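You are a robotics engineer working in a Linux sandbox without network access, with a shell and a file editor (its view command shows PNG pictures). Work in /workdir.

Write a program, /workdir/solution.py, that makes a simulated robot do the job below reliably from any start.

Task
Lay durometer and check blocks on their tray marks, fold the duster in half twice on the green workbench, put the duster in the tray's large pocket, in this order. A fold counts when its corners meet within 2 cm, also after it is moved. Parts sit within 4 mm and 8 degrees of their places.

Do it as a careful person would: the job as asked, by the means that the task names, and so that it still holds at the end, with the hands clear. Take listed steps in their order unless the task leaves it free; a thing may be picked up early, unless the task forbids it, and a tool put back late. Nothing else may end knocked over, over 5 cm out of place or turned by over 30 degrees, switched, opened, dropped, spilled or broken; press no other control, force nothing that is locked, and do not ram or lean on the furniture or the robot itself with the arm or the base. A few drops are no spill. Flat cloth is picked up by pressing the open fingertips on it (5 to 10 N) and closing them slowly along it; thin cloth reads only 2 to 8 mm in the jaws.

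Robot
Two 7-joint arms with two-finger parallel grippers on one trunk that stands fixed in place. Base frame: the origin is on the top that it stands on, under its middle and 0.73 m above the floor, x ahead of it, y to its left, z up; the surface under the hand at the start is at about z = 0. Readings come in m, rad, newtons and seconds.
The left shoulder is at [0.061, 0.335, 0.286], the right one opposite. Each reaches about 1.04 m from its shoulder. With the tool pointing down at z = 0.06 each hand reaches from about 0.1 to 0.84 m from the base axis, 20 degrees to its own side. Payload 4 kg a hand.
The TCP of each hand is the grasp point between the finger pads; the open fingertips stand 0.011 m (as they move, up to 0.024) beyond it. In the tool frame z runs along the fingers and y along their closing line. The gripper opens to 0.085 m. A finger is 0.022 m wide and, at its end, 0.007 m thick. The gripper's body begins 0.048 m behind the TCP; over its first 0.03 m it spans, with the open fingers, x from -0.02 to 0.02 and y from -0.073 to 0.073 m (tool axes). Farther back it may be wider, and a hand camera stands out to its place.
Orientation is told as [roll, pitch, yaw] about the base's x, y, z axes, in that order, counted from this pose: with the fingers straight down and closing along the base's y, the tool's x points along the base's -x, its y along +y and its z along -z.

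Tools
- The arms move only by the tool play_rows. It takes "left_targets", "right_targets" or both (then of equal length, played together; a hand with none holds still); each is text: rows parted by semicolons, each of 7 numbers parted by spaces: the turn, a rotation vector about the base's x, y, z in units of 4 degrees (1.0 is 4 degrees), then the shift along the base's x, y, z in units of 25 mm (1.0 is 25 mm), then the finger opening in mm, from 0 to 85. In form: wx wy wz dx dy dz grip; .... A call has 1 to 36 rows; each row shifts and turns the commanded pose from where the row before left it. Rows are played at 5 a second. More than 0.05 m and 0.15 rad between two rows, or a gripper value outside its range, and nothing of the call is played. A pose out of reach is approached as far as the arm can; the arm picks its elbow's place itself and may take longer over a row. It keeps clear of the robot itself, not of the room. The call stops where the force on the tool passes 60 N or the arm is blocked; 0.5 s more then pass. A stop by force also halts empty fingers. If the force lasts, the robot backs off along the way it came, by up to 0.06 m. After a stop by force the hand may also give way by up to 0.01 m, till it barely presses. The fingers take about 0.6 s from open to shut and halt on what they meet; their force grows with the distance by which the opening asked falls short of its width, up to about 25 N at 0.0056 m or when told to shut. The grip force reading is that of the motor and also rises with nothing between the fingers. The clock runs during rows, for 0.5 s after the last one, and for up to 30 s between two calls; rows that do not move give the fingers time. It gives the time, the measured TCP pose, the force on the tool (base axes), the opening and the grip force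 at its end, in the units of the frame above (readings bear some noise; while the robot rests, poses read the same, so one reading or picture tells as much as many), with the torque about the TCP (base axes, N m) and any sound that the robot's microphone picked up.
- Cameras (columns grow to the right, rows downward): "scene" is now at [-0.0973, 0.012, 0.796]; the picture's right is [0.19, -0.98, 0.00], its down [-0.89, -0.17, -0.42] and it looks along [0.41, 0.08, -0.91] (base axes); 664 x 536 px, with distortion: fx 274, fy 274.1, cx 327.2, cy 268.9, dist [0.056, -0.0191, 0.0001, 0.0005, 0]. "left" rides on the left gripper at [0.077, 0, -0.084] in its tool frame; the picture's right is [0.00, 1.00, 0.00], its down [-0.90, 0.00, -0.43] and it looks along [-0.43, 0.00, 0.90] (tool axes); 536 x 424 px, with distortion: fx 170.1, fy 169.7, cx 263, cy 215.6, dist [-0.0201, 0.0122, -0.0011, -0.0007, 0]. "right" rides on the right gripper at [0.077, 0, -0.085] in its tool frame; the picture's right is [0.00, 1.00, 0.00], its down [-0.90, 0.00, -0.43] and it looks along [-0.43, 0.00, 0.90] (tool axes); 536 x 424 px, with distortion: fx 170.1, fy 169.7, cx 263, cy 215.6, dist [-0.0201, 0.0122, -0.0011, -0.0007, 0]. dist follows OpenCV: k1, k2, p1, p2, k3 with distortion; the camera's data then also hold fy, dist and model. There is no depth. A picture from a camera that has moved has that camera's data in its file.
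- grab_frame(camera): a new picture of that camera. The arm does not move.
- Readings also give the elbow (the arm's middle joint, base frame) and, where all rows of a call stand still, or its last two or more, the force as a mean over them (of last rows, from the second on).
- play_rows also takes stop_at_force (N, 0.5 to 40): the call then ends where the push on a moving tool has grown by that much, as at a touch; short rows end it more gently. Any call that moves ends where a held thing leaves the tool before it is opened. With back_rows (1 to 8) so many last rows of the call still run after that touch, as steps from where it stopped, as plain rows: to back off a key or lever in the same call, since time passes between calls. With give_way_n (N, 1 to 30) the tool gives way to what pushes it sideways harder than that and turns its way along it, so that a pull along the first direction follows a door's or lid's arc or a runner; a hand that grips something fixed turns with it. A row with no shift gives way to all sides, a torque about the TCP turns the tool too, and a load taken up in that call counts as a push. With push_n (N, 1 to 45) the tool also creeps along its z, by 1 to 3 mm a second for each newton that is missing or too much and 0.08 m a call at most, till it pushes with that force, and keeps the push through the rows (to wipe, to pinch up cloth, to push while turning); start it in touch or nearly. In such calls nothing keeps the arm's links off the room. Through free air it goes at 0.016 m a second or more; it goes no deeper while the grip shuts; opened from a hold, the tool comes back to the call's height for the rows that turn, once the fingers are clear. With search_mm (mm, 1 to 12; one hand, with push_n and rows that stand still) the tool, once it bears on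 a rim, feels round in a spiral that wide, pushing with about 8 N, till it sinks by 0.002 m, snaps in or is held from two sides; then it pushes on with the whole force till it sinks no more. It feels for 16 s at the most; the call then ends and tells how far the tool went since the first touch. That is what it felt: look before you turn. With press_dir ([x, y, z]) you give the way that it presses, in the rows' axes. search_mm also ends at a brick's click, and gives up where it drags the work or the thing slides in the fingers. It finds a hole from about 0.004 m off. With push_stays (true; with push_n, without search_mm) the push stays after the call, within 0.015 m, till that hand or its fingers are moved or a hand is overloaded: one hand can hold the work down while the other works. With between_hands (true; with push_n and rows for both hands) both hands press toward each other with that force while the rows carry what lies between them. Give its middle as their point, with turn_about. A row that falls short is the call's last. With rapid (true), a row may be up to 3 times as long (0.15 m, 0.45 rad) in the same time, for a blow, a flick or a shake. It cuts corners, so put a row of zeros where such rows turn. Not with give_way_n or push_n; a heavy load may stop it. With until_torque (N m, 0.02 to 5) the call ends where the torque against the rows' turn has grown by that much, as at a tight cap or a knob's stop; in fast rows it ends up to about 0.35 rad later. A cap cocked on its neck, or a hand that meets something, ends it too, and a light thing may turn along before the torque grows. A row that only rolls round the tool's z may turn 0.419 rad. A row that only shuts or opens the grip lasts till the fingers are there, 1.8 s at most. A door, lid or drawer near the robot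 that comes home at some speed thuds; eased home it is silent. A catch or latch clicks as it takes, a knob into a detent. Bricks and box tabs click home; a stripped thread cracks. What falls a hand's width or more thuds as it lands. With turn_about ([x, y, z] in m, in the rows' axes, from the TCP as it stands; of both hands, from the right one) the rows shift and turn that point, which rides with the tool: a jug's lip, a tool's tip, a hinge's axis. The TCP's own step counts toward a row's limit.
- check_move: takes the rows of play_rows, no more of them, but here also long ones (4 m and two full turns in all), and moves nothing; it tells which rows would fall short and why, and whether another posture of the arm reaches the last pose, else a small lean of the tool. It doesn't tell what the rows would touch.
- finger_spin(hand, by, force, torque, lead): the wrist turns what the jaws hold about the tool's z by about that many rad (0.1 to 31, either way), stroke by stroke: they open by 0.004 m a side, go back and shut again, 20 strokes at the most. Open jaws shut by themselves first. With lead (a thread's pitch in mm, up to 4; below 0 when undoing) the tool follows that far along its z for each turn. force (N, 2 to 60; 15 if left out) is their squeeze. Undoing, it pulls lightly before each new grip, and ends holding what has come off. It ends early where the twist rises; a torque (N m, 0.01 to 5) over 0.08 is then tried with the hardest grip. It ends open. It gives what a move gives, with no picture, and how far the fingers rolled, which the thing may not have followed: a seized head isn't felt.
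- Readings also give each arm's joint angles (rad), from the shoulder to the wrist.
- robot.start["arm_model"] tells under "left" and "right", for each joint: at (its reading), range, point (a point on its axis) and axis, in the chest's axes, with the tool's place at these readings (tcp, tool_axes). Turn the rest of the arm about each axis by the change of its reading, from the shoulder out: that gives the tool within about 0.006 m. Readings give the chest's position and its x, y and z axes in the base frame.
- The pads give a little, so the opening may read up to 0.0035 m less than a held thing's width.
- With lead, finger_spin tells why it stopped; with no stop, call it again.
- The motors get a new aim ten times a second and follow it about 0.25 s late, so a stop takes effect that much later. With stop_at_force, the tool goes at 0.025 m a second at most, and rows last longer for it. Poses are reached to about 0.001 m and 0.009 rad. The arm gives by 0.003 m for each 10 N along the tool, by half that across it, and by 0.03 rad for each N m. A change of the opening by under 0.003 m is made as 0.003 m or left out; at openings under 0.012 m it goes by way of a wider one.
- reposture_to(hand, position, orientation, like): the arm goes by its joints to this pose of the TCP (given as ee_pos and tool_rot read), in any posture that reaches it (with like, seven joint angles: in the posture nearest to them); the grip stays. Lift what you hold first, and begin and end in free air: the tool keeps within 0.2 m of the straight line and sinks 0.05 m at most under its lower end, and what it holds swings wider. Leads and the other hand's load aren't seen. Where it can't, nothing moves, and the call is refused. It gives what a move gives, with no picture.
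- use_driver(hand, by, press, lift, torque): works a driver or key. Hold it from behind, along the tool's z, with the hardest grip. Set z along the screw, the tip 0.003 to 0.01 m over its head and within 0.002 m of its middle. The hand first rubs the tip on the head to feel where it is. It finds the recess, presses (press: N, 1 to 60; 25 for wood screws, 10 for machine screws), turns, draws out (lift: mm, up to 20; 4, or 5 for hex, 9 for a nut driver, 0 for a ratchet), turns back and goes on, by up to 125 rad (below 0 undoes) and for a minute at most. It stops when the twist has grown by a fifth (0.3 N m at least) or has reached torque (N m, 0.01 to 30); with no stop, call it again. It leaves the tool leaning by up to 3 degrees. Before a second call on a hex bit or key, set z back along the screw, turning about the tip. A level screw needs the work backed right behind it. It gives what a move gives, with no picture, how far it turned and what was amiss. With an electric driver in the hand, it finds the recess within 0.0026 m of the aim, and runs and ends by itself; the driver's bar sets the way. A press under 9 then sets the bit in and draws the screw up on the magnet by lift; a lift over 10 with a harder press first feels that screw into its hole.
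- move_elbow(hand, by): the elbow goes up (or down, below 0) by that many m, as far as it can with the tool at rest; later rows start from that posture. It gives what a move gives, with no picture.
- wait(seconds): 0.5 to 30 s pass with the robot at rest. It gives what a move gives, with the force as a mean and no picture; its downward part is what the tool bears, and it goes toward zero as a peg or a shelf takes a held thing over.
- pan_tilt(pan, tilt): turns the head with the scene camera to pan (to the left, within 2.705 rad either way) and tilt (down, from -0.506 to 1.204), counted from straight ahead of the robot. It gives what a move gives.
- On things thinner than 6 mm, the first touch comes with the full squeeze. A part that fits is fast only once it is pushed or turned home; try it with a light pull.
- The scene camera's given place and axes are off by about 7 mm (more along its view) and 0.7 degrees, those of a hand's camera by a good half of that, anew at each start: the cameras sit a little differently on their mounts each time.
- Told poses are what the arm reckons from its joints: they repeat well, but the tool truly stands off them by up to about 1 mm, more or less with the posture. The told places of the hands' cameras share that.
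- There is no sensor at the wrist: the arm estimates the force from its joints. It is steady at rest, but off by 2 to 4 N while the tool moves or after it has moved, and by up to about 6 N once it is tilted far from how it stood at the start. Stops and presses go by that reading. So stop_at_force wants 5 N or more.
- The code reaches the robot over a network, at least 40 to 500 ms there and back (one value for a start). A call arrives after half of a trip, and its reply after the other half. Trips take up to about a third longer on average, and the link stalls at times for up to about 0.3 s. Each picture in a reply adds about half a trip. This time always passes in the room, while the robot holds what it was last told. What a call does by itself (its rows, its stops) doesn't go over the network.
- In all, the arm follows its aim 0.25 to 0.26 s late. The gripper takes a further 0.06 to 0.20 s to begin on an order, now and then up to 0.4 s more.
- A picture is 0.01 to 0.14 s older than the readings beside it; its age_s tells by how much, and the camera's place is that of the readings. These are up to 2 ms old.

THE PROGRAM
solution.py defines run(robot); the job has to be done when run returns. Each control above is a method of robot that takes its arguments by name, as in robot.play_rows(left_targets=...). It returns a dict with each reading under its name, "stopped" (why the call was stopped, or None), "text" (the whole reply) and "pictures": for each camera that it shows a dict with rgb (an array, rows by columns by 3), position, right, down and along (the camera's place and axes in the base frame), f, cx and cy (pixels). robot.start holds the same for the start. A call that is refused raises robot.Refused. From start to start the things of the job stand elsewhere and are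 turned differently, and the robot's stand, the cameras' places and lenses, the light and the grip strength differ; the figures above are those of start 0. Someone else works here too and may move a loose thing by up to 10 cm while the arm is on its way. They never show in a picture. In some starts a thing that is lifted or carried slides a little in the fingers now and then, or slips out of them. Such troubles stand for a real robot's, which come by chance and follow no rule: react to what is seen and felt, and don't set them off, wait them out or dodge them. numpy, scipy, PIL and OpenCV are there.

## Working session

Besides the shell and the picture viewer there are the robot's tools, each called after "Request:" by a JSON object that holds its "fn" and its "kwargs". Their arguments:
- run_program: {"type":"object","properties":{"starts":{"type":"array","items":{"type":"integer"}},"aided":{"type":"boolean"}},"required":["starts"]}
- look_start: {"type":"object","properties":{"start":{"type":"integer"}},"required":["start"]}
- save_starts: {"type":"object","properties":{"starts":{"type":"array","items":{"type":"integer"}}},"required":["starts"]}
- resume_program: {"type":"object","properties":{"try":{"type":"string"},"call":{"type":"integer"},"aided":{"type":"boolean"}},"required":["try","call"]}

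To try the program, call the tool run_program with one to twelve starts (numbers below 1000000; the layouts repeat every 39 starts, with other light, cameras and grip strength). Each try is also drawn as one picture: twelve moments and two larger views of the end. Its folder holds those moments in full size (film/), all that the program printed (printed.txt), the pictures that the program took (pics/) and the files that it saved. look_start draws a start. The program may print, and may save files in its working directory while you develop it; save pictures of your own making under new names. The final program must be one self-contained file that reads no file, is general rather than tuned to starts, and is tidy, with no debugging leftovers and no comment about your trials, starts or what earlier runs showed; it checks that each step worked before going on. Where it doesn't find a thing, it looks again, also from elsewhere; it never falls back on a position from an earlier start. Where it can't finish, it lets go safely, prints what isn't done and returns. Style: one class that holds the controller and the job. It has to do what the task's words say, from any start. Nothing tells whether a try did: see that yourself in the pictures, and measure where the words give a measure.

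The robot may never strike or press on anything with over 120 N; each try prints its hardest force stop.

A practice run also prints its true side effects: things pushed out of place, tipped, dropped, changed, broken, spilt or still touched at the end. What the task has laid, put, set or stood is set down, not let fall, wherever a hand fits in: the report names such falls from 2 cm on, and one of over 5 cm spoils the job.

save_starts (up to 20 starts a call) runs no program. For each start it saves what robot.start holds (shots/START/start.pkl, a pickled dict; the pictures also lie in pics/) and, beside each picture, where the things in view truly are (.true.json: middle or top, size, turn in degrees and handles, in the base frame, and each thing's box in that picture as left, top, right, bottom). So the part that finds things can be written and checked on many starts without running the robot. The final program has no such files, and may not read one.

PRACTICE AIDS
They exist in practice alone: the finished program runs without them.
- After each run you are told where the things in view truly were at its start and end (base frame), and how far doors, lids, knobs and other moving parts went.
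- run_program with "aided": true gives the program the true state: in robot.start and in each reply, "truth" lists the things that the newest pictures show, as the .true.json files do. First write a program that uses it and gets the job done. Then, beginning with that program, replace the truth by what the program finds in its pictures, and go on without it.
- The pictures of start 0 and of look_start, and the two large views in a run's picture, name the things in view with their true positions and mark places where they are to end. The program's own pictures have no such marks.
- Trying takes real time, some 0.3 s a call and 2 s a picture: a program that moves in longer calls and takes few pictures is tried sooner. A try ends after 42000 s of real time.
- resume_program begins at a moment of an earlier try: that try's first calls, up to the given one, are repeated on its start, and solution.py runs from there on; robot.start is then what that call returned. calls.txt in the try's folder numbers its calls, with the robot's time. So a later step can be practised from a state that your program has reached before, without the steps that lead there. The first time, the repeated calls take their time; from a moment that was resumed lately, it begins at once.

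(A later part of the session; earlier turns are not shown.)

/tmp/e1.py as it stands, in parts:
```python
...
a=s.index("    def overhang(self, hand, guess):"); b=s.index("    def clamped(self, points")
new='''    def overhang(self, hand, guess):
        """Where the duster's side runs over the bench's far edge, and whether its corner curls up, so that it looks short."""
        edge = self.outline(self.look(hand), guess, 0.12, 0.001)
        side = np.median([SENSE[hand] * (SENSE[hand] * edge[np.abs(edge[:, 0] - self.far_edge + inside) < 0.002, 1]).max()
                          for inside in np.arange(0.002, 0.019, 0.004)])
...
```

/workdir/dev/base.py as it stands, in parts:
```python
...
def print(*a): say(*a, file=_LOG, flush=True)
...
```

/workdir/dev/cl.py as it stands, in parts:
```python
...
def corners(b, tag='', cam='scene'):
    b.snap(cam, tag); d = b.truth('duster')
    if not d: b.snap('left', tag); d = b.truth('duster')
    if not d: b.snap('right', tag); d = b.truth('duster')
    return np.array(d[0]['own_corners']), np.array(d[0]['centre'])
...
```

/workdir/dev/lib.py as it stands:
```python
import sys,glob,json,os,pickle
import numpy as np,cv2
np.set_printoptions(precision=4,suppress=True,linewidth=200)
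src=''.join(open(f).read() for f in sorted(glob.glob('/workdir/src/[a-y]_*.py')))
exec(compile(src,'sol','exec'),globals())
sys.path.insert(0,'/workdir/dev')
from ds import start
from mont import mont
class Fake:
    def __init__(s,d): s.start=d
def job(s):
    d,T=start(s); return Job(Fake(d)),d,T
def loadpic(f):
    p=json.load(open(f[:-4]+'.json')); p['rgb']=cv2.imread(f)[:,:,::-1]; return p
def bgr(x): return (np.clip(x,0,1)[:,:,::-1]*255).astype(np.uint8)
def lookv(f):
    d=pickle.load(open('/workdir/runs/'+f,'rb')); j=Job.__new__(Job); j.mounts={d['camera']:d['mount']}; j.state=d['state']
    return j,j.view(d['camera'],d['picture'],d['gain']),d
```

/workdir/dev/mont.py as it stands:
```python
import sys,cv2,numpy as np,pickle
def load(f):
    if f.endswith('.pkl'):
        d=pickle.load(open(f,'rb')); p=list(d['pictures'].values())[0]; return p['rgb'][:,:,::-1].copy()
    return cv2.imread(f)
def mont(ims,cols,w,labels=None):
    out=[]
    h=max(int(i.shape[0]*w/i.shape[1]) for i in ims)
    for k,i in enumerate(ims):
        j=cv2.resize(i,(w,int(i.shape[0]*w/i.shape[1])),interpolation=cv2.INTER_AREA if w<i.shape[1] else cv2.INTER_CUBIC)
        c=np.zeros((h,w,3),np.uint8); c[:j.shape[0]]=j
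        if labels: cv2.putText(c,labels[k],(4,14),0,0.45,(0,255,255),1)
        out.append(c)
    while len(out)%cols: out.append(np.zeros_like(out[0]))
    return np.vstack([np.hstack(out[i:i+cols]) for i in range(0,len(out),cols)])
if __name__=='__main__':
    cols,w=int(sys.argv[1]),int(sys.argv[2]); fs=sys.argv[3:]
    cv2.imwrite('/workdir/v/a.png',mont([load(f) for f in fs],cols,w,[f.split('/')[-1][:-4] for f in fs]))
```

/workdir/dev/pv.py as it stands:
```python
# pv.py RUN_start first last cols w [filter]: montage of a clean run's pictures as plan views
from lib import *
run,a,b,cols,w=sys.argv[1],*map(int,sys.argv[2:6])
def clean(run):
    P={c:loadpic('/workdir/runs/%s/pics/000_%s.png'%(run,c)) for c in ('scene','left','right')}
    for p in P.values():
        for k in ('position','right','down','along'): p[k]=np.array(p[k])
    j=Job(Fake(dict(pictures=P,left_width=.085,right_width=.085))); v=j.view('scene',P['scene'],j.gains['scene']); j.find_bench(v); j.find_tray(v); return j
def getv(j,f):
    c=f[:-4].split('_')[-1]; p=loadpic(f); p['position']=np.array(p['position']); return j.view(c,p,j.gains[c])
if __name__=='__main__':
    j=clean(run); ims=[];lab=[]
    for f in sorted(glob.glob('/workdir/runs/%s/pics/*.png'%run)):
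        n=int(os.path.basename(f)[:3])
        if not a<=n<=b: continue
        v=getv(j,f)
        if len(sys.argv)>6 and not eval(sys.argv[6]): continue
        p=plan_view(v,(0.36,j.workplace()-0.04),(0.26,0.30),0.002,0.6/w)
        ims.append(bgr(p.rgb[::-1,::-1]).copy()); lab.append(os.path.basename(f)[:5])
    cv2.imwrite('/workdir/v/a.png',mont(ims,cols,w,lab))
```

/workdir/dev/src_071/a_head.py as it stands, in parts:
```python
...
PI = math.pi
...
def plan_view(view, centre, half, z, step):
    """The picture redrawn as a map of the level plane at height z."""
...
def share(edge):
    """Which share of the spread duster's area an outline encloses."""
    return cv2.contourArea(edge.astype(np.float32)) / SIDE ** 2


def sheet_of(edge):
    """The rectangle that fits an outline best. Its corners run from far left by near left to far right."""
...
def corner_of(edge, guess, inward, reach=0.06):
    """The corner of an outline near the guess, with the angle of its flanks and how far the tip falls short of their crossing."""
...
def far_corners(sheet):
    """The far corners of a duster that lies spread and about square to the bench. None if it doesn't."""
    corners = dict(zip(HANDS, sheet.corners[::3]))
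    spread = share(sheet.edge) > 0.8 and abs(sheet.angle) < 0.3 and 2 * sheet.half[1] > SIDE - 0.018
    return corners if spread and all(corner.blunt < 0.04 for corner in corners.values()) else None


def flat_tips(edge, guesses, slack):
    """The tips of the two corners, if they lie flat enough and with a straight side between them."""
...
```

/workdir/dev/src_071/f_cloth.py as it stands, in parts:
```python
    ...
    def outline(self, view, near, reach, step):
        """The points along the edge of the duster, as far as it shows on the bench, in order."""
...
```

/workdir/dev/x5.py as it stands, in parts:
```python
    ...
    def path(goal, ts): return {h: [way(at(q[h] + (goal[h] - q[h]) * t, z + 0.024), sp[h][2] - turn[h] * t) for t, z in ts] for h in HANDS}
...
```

View /workdir/runs/071_start2031/film.png

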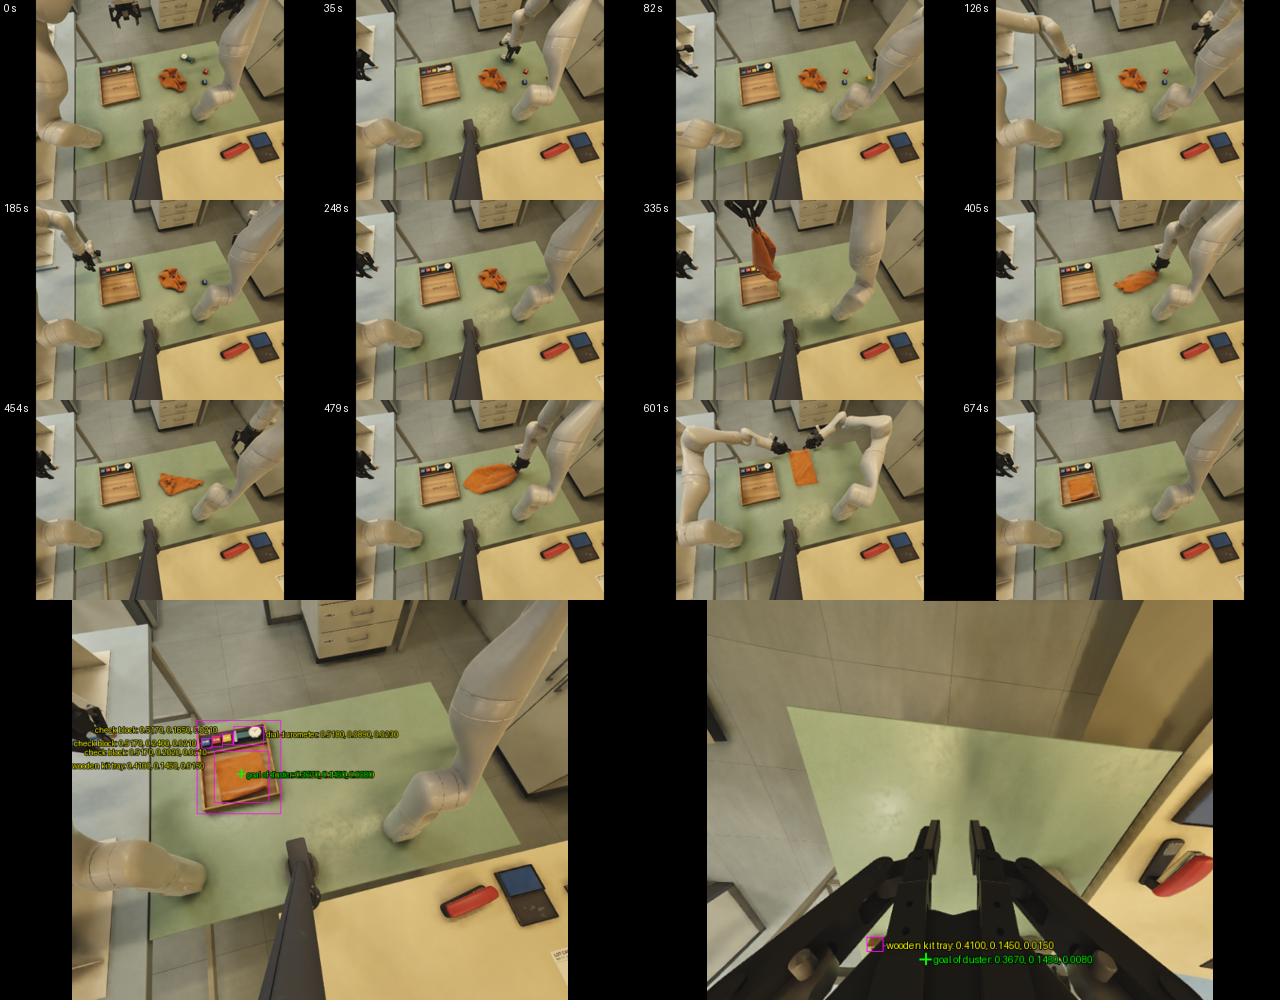

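```bash
cd /workdir/dev; python3 t81.py 071_start2031 071_start2039 071_start2028 071_start2049 071_start2057 071_start2065
```

```text
071_start2031 317_right.png [163. 331.] [9, 2, 9, 8] 1.5
071_start2031 335_right.png [163. 169.] [1, 7, 5, 5] 2.6
071_start2031 352_left.png [163. 160.] [4, 4, 5, 6] 1.7
071_start2039 395_right.png [166. 331.] [5, 3, 2, 9] 2.3
071_start2039 413_right.png [165. 169.] [6, 2, 1, 1] 2.7
071_start2039 429_left.png [170. 160.] [8, 7, 6, 4] 1.9
071_start2028 220_right.png [164. 331.] [4, 4, 1, 4] 1.7
071_start2028 238_right.png [166. 166.] [2, 2, 4, 0] 1.9
071_start2028 254_left.png [161. 162.] [9, 2, 10, 1] 1.6
071_start2049 218_right.png [167. 335.] [4, 4, 2, 4] 2.0
071_start2049 236_right.png [169. 169.] [1, 4, 3, 1] 2.3
071_start2049 252_left.png [172. 169.] [4, 7, 4, 4] 2.0
071_start2057 290_right.png [165. 335.] [3, 3, 3, 3] 1.7
071_start2057 308_right.png [168. 168.] [3, 1, 3, 1] 2.9
071_start2057 325_left.png [164. 165.] [3, 6, 2, 5] 1.8
071_start2065 256_left.png [162. 164.] [6, 8, 1, 5] 1.7
```

View /workdir/v/a.png

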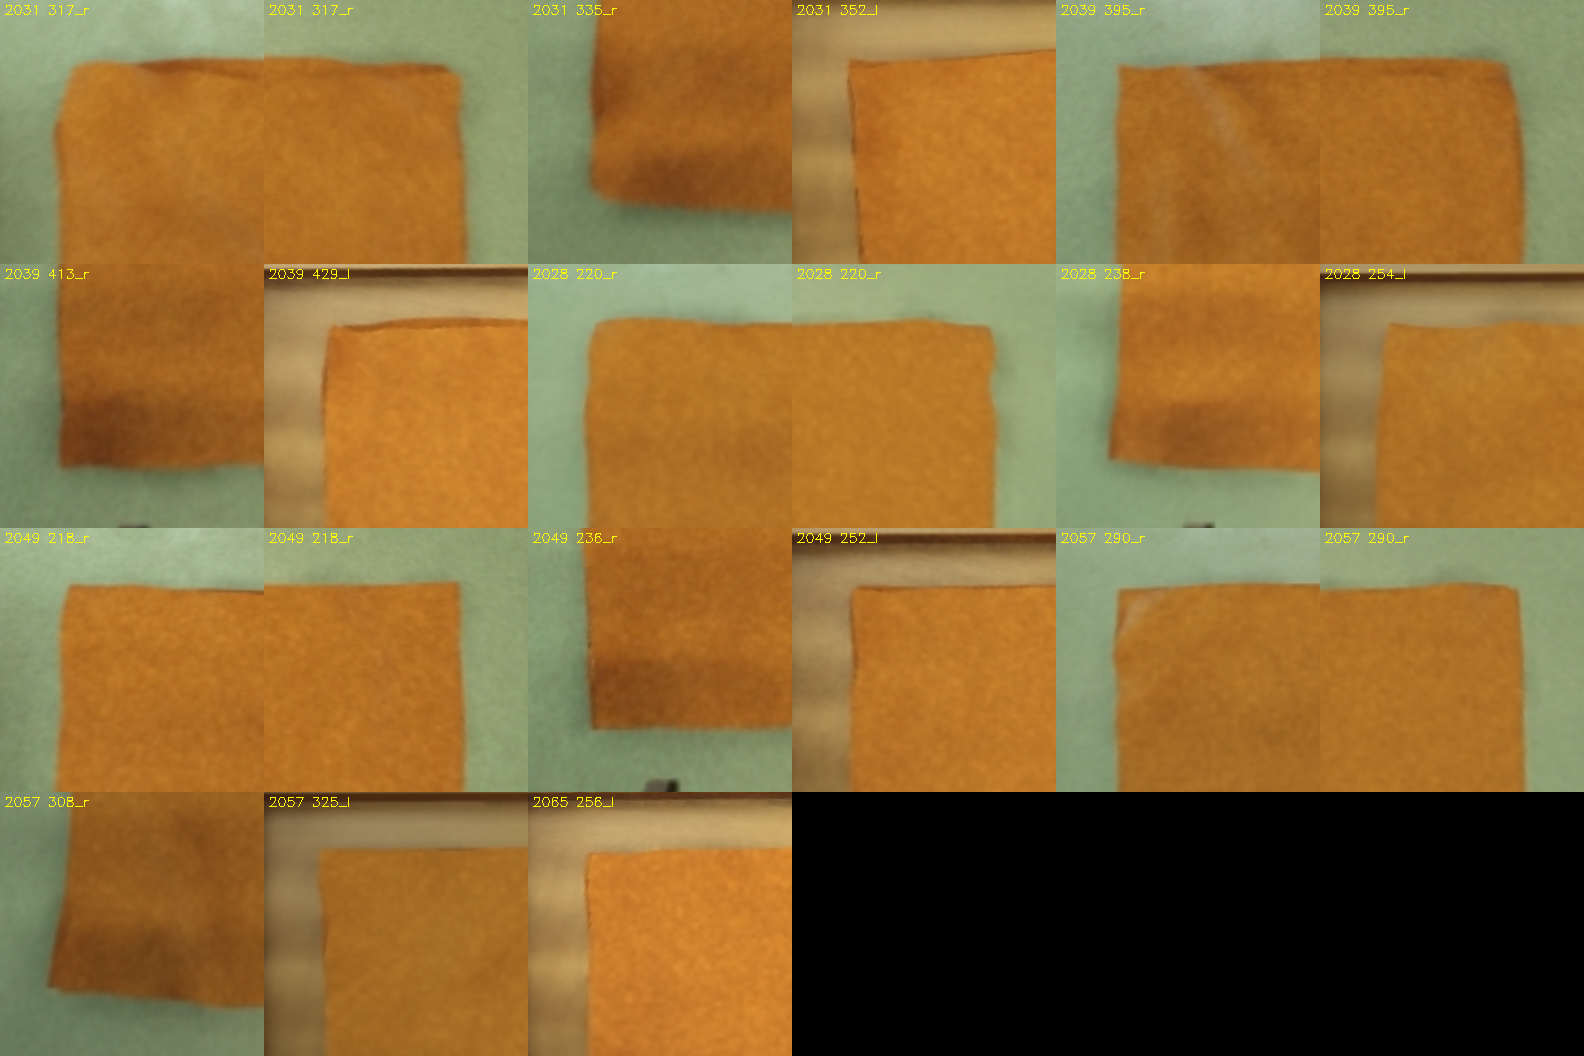

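```bash
cd /workdir/dev; cat > rawv.py <<'EOF'
# rawv.py RUN cols w x0 y0 x1 y1 n... : crops of a clean run's raw pictures
import sys,glob,cv2,os
from mont import mont
run=sys.argv[1]; cols,w,x0,y0,x1,y1=map(int,sys.argv[2:8]); ims=[];lab=[]
for n in sys.argv[8:]:
    f=glob.glob('/workdir/runs/%s/pics/%03d_*.png'%(run,int(n)))[0]; im=cv2.imread(f)[y0:y1,x0:x1]
    ims.append(cv2.resize(im,(w,round(w*im.shape[0]/im.shape[1])),interpolation=cv2.INTER_CUBIC)); lab.append(os.path.basename(f)[:5])
cv2.imwrite('/workdir/v/a.png',mont(ims,cols,w,lab))
EOF
python3 rawv.py 071_start2031 4 480 80 60 440 330 299 304 305 312 313 317 322 323 327 328 335 341
```

```text
(no output)
```

View /workdir/v/a.png

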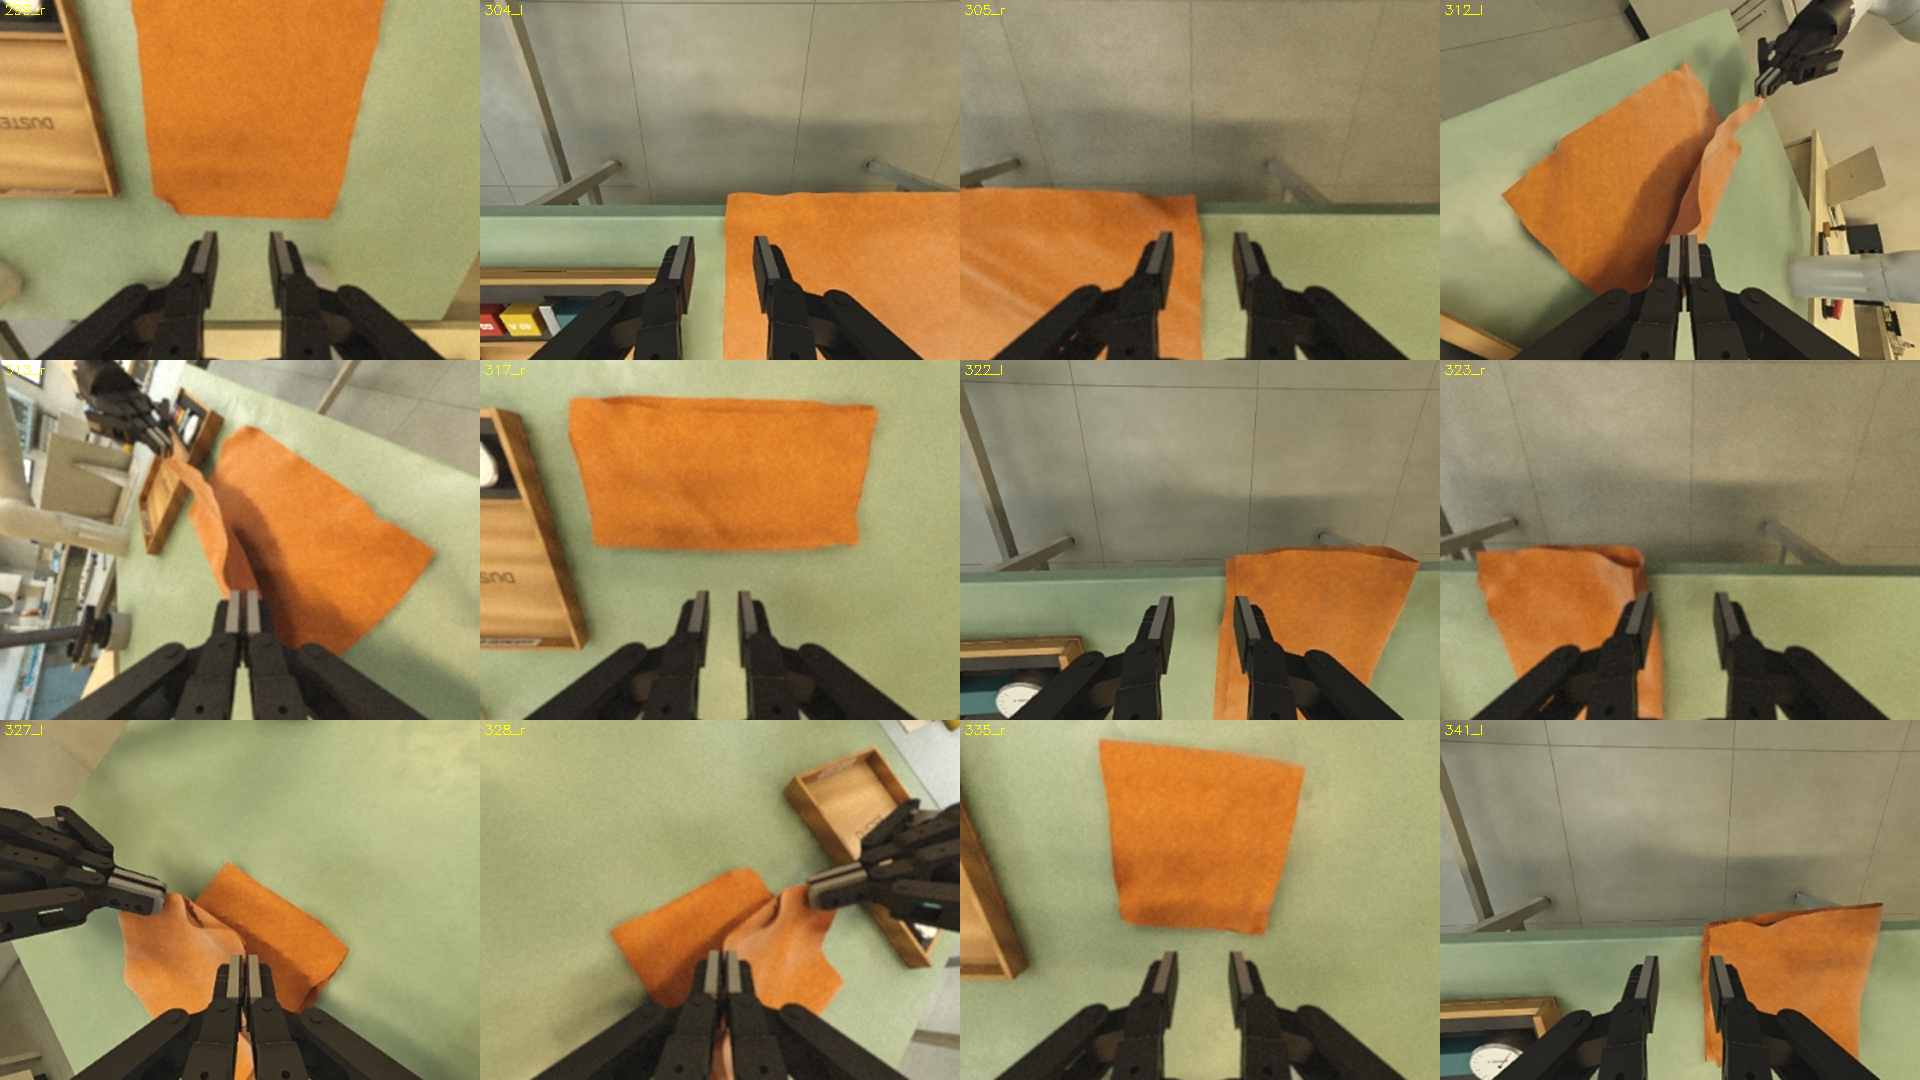

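```bash
cd /workdir/dev; python3 pv.py 071_start2039 150 430 8 240 "f.endswith('scene.png') or (f.endswith('right.png') and v.place[2]>.27)"; cp ../v/a.png ../v/b.png; python3 pv.py 071_start2057 130 330 8 240 "f.endswith('scene.png') or (f.endswith('right.png') and v.place[2]>.27)"; cp ../v/a.png ../v/c.png;  python3 pv.py 071_start2031 170 330 8 240 "f.endswith('scene.png') or (f.endswith('right.png') and v.place[2]>.27)"
```

```text
(no output)
```

View /workdir/v/b.png

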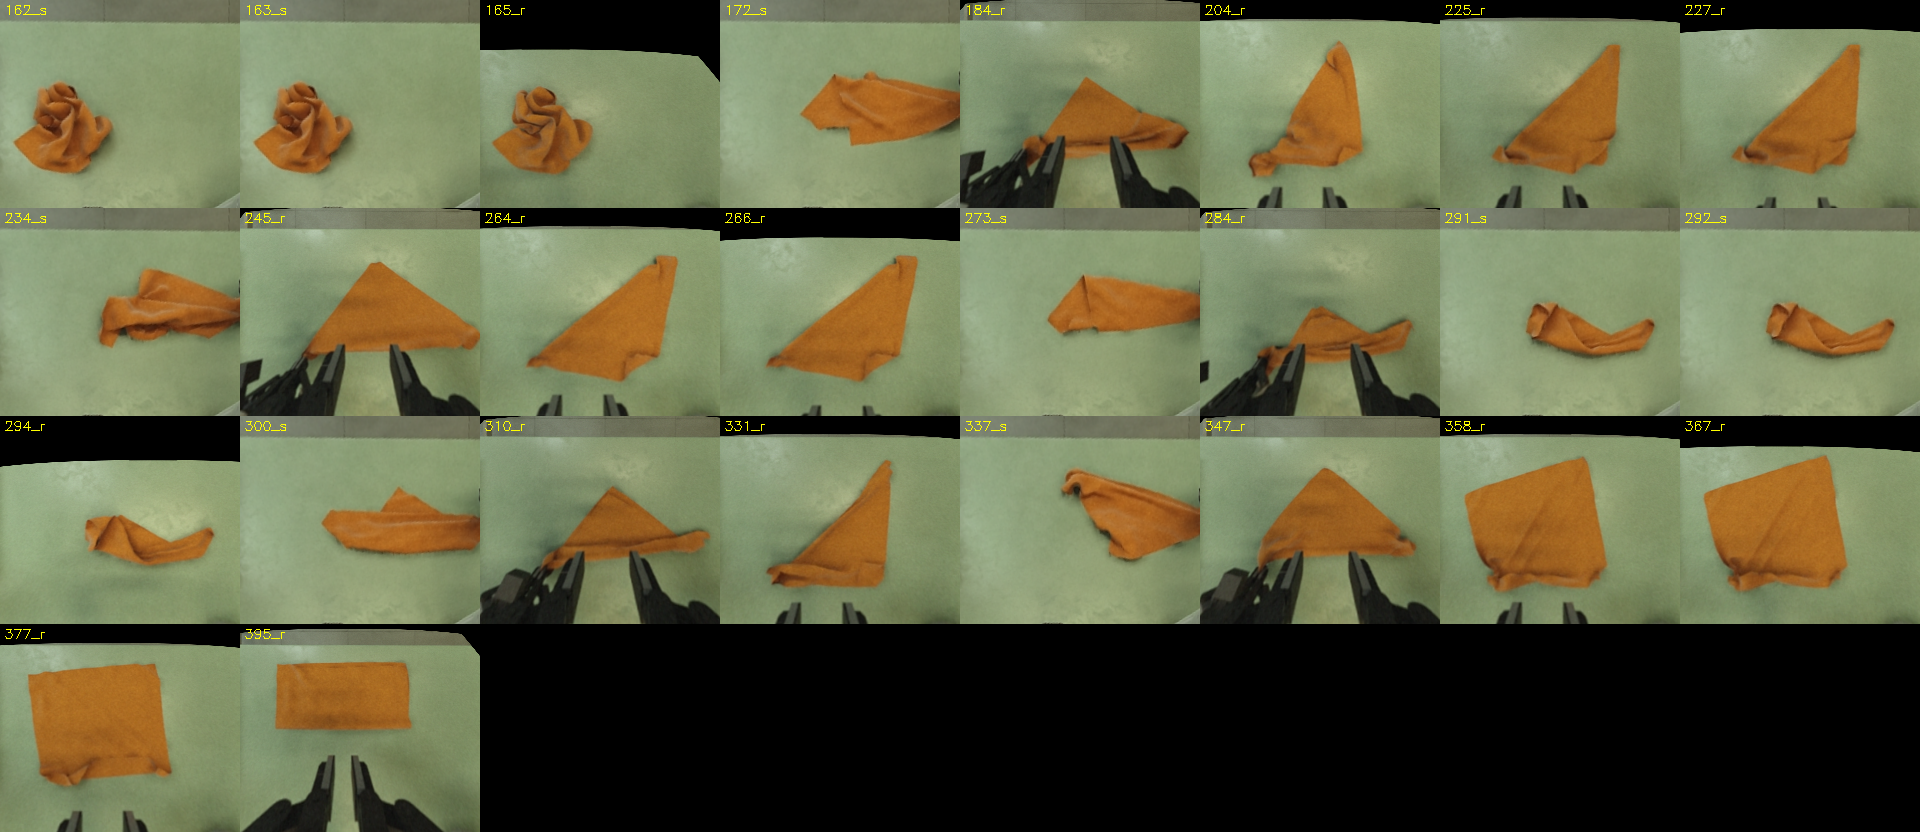

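View /workdir/v/c.png

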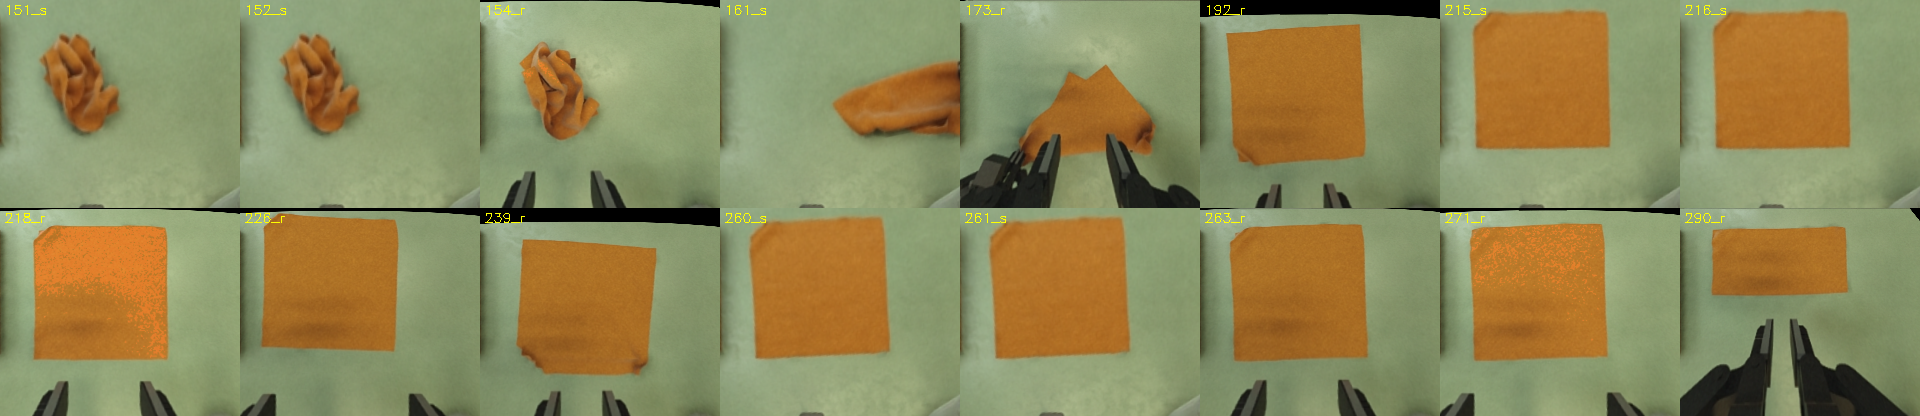

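View /workdir/v/a.png

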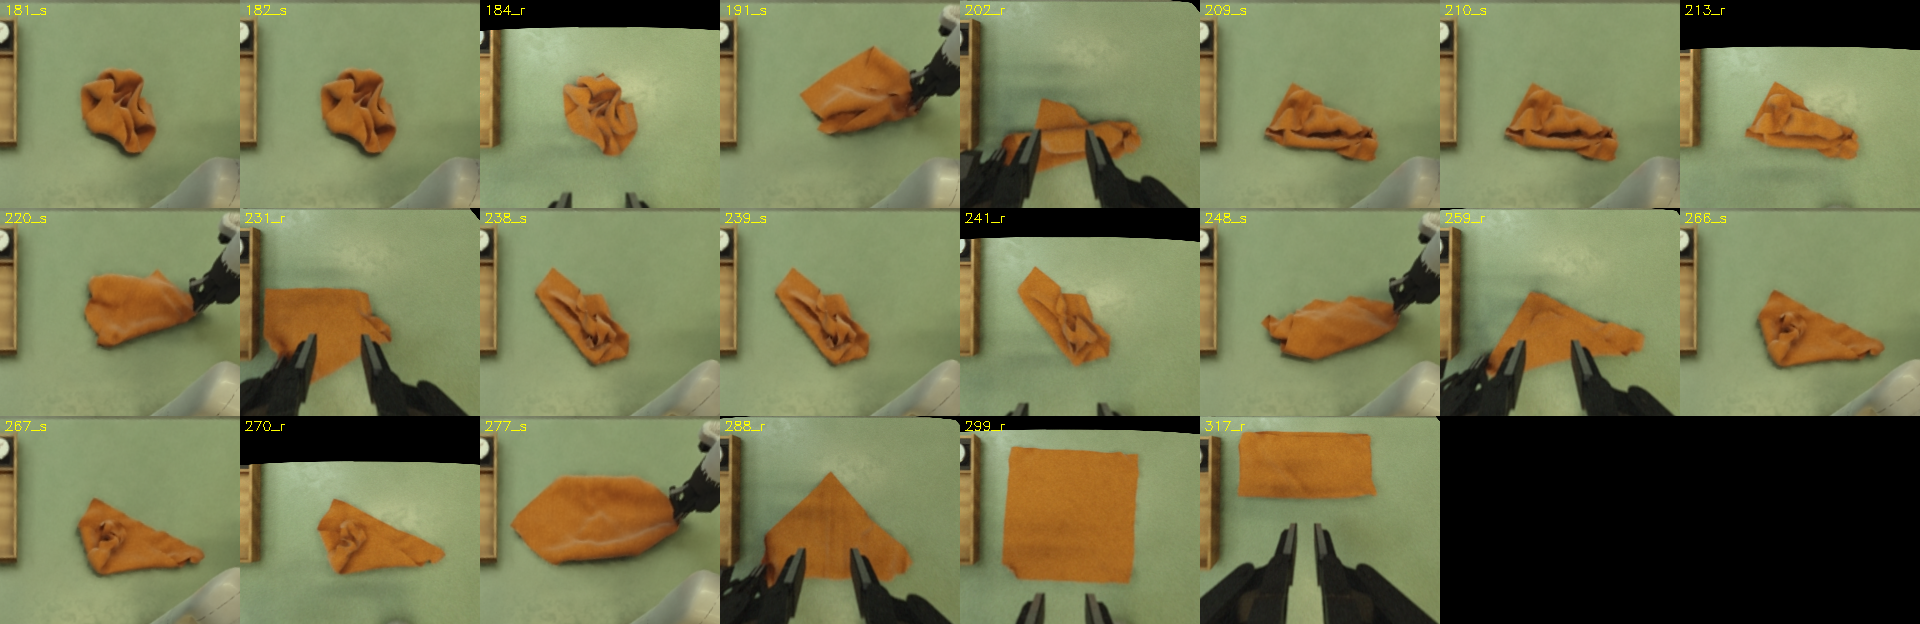

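```bash
cd /workdir/dev; cat > t83.py <<'EOF'
import sys
A=sys.argv[1:]; sys.argv=['','x','0','0','0','0']
from pv import *
ims=[];lab=[]
for run in A:
    j=clean(run); fs=sorted(glob.glob('/workdir/runs/%s/pics/*right.png'%run))
    for f in fs:
        v=getv(j,f)
        if not(.36<v.place[2]<.39) or int(os.path.basename(f)[:3])<100: continue
        try: e=j.outline(v,v.place[:2]-(.02,0),.32,.0015)
        except Setback: continue
        s=sheet_of(e)
        if share(e)<.75: continue
        cs=[corner_of(e,c.tip,c.inward) for c in s.corners[::3]]; far=far_corners(s); ok=[bool(far and flat_tips(e,far,k)) for k in (1,1.7)]
        print(run,os.path.basename(f),'share %.2f ang %.2f'%(share(e),s.angle),(2000*s.half).round(),[round(1000*c.blunt) for c in s.corners],[c and (round(c.angle-PI/2,2),round(1000*c.blunt)) for c in cs],ok,'hem %.3f'%(e[:,0].max()-j.bench[:,0].max()))
        p=plan_view(v,s.middle,.2,.001,.001); ims.append(bgr(p.rgb[::-1,::-1]).copy()); lab.append(run[9:]+' '+os.path.basename(f)[:5]+' %s'%sum(ok))
        for q in e[::4]: cv2.circle(ims[-1],(int((s.middle[1]+.2-q[1])*1000),int((s.middle[0]+.2-q[0])*1000)),0,(255,255,255),-1)
cv2.imwrite('/workdir/v/a.png',mont(ims,5,380,lab))
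EOF
python3 t83.py 071_start2057 071_start2039 071_start2031 071_start2028 071_start2049 071_start2065; sed -n 215,232p ../runs/071_start2057/calls.txt | cut -c1-100; grep -n -A22 "def view" ../src/d_vision.py
```

```text
071_start2057 192_right.png share 1.00 ang 0.06 [333. 330.] [3, 14, 9, 1] [(-0.03, 1), (-0.01, 1)] [True, True] hem -0.088
071_start2057 218_right.png share 1.01 ang 0.00 [333. 332.] [20, 2, 1, 7] [(0.02, 20), (0.05, 5)] [False, False] hem -0.071
071_start2057 226_right.png share 1.00 ang -0.03 [329. 333.] [16, 2, 2, 9] [(-0.12, 26), (0.04, 6)] [False, False] hem -0.041
071_start2057 239_right.png share 0.97 ang -0.07 [327. 331.] [3, 41, 21, 1] [(-0.03, 4), (-0.02, 3)] [True, True] hem -0.107
071_start2057 263_right.png share 1.01 ang 0.04 [334. 333.] [25, 3, 1, 7] [(0.33, 13), (0.11, 4)] [False, False] hem -0.067
071_start2057 271_right.png share 1.02 ang 0.04 [333. 333.] [9, 3, 2, 5] [(0.05, 7), (0.11, 3)] [True, True] hem -0.066
071_start2039 358_right.png share 0.80 ang 0.20 [280. 316.] [26, 28, 8, 3] [(0.17, 4), (-0.05, 8)] [False, True] hem -0.059
071_start2039 367_right.png share 0.81 ang 0.30 [304. 322.] [9, 48, 35, 1] [(0.14, 4), (-0.09, 7)] [True, True] hem -0.055
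071_start2039 377_right.png share 0.82 ang 0.11 [277. 324.] [1, 22, 4, 11] [(-0.08, 6), (0.2, 5)] [True, True] hem -0.056
071_start2031 299_right.png share 0.97 ang -0.06 [327. 325.] [7, 30, 7, 3] [(-0.06, 8), (0.07, 3)] [True, True] hem -0.077
071_start2028 201_right.png share 0.98 ang -0.03 [331. 329.] [2, 44, 4, 8] [(-0.0, 2), (0.08, 3)] [True, True] hem -0.106
071_start2049 199_right.png share 0.98 ang 0.07 [326. 332.] [6, 31, 10, 1] [(0.14, 4), (0.02, 2)] [True, True] hem -0.032
071_start2065 203_right.png share 0.97 ang 0.03 [328. 332.] [2, 50, 12, 1] [(0.04, 1), (0.01, 1)] [True, True] hem -0.041
215 441.8 s play_rows
216 446.5 s play_rows
217 449.2 s play_rows
218 452.4 s play_rows
219 454.5 s play_rows
220 459.1 s play_rows
221 459.4 s grab_frame
222 459.7 s grab_frame
223 464.0 s play_rows
224 464.2 s grab_frame
225 467.4 s play_rows
226 467.6 s grab_frame
227 468.0 s grab_frame
228 470.3 s play_rows
229 473.8 s play_rows
230 475.3 s play_rows
231 478.4 s play_rows
232 478.6 s grab_frame
4:    def view(self, camera, picture, gain=1.0):
5-        """A picture with its camera's pose, corrected by what is known of the mount. An overexposed red is more than it reads."""
6-        rgb = picture["rgb"] * (gain / 255)
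7-        rgb[(picture["rgb"][..., 0] > 251) & (picture["rgb"][..., 1] < 205), 0] *= 1.18
8-        axes = Rotation.from_matrix([picture["right"], picture["down"], picture["along"]])
9-        mount = self.mounts[camera]
10-        lens = [picture["f"], picture.get("fy", picture["f"]), picture["cx"], picture["cy"], *picture.get("dist", [0] * 5)]
11-        return View(rgb.astype(np.float32), picture["position"] + axes.inv().apply(mount[:3]),
12-                    (Rotation.from_rotvec(mount[3:]) * axes).as_matrix(), lens)
13-
14-    def look(self, camera):
15-        return self.view(camera, self.robot.grab_frame(camera=camera)["pictures"][camera], self.gains[camera])
16-
17-    def balance(self, camera, picture):
18-        """The gains that give the bench its standard colour in this camera."""
19-        plan = plan_view(self.view(camera, picture), (0.3, 0.0), (0.2, 0.4), 0.0, 0.005)
20-        red, green, blue = np.moveaxis(plan.rgb, -1, 0)
21-        return BENCH_RGB / np.median(plan.rgb[(green > 0.93 * red) & (green > 1.12 * blue) & (green > 0.2)], axis=0)
22-
23:    def viewpoint(self, hand, point, z, yaw=None, ahead=CAMERA_OFFSET):
24-        """A waypoint at height z from which the point lies so far beside the tool's axis, on the camera's side."""
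25-        now, axis, options = self.pose(hand)[3], -normal(towards(self.azimuth(hand, point))), []
26-        for turn in self.easy_yaw(hand, point) + np.linspace(-2.2, 2.2, 15) if yaw is None else [yaw]:
27-            for lean in sorted(np.arange(-0.7, 0.71, 0.1), key=abs):
28-                axes = attitude(turn, lean * axis)
29-                beside = at(point, 0.0) - ahead * axes[:, 0]
30-                position = beside + axes[:, 2] * (z - beside[2]) / axes[2, 2]
31-                strain = self.strain(hand, position, lean * axis)
32-                options.append((100 * strain + abs(lean) + 0.1 * abs(turn - now), way(position, turn, None, lean * axis)))
33-                if strain == 0:
34-                    break
35-        return min(options, key=lambda option: option[0])[1]
36-
37-    def look_at(self, hand, point, z, yaw=None, ahead=CAMERA_OFFSET):
38-        """Takes a picture of the point with one hand, while the other makes room."""
39-        other = HANDS[hand == "left"]
40-        self.travel({hand: self.viewpoint(hand, point, z, yaw, ahead), **self.parking(other)})
41-        return self.look(hand)
42-
43-    def calibrate(self, hand, point, z):
44-        """Finds how the hand's camera sits on its mount, from labels at height z seen from several sides."""
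45-        easy, sightings = self.easy_yaw(hand, point), []
```

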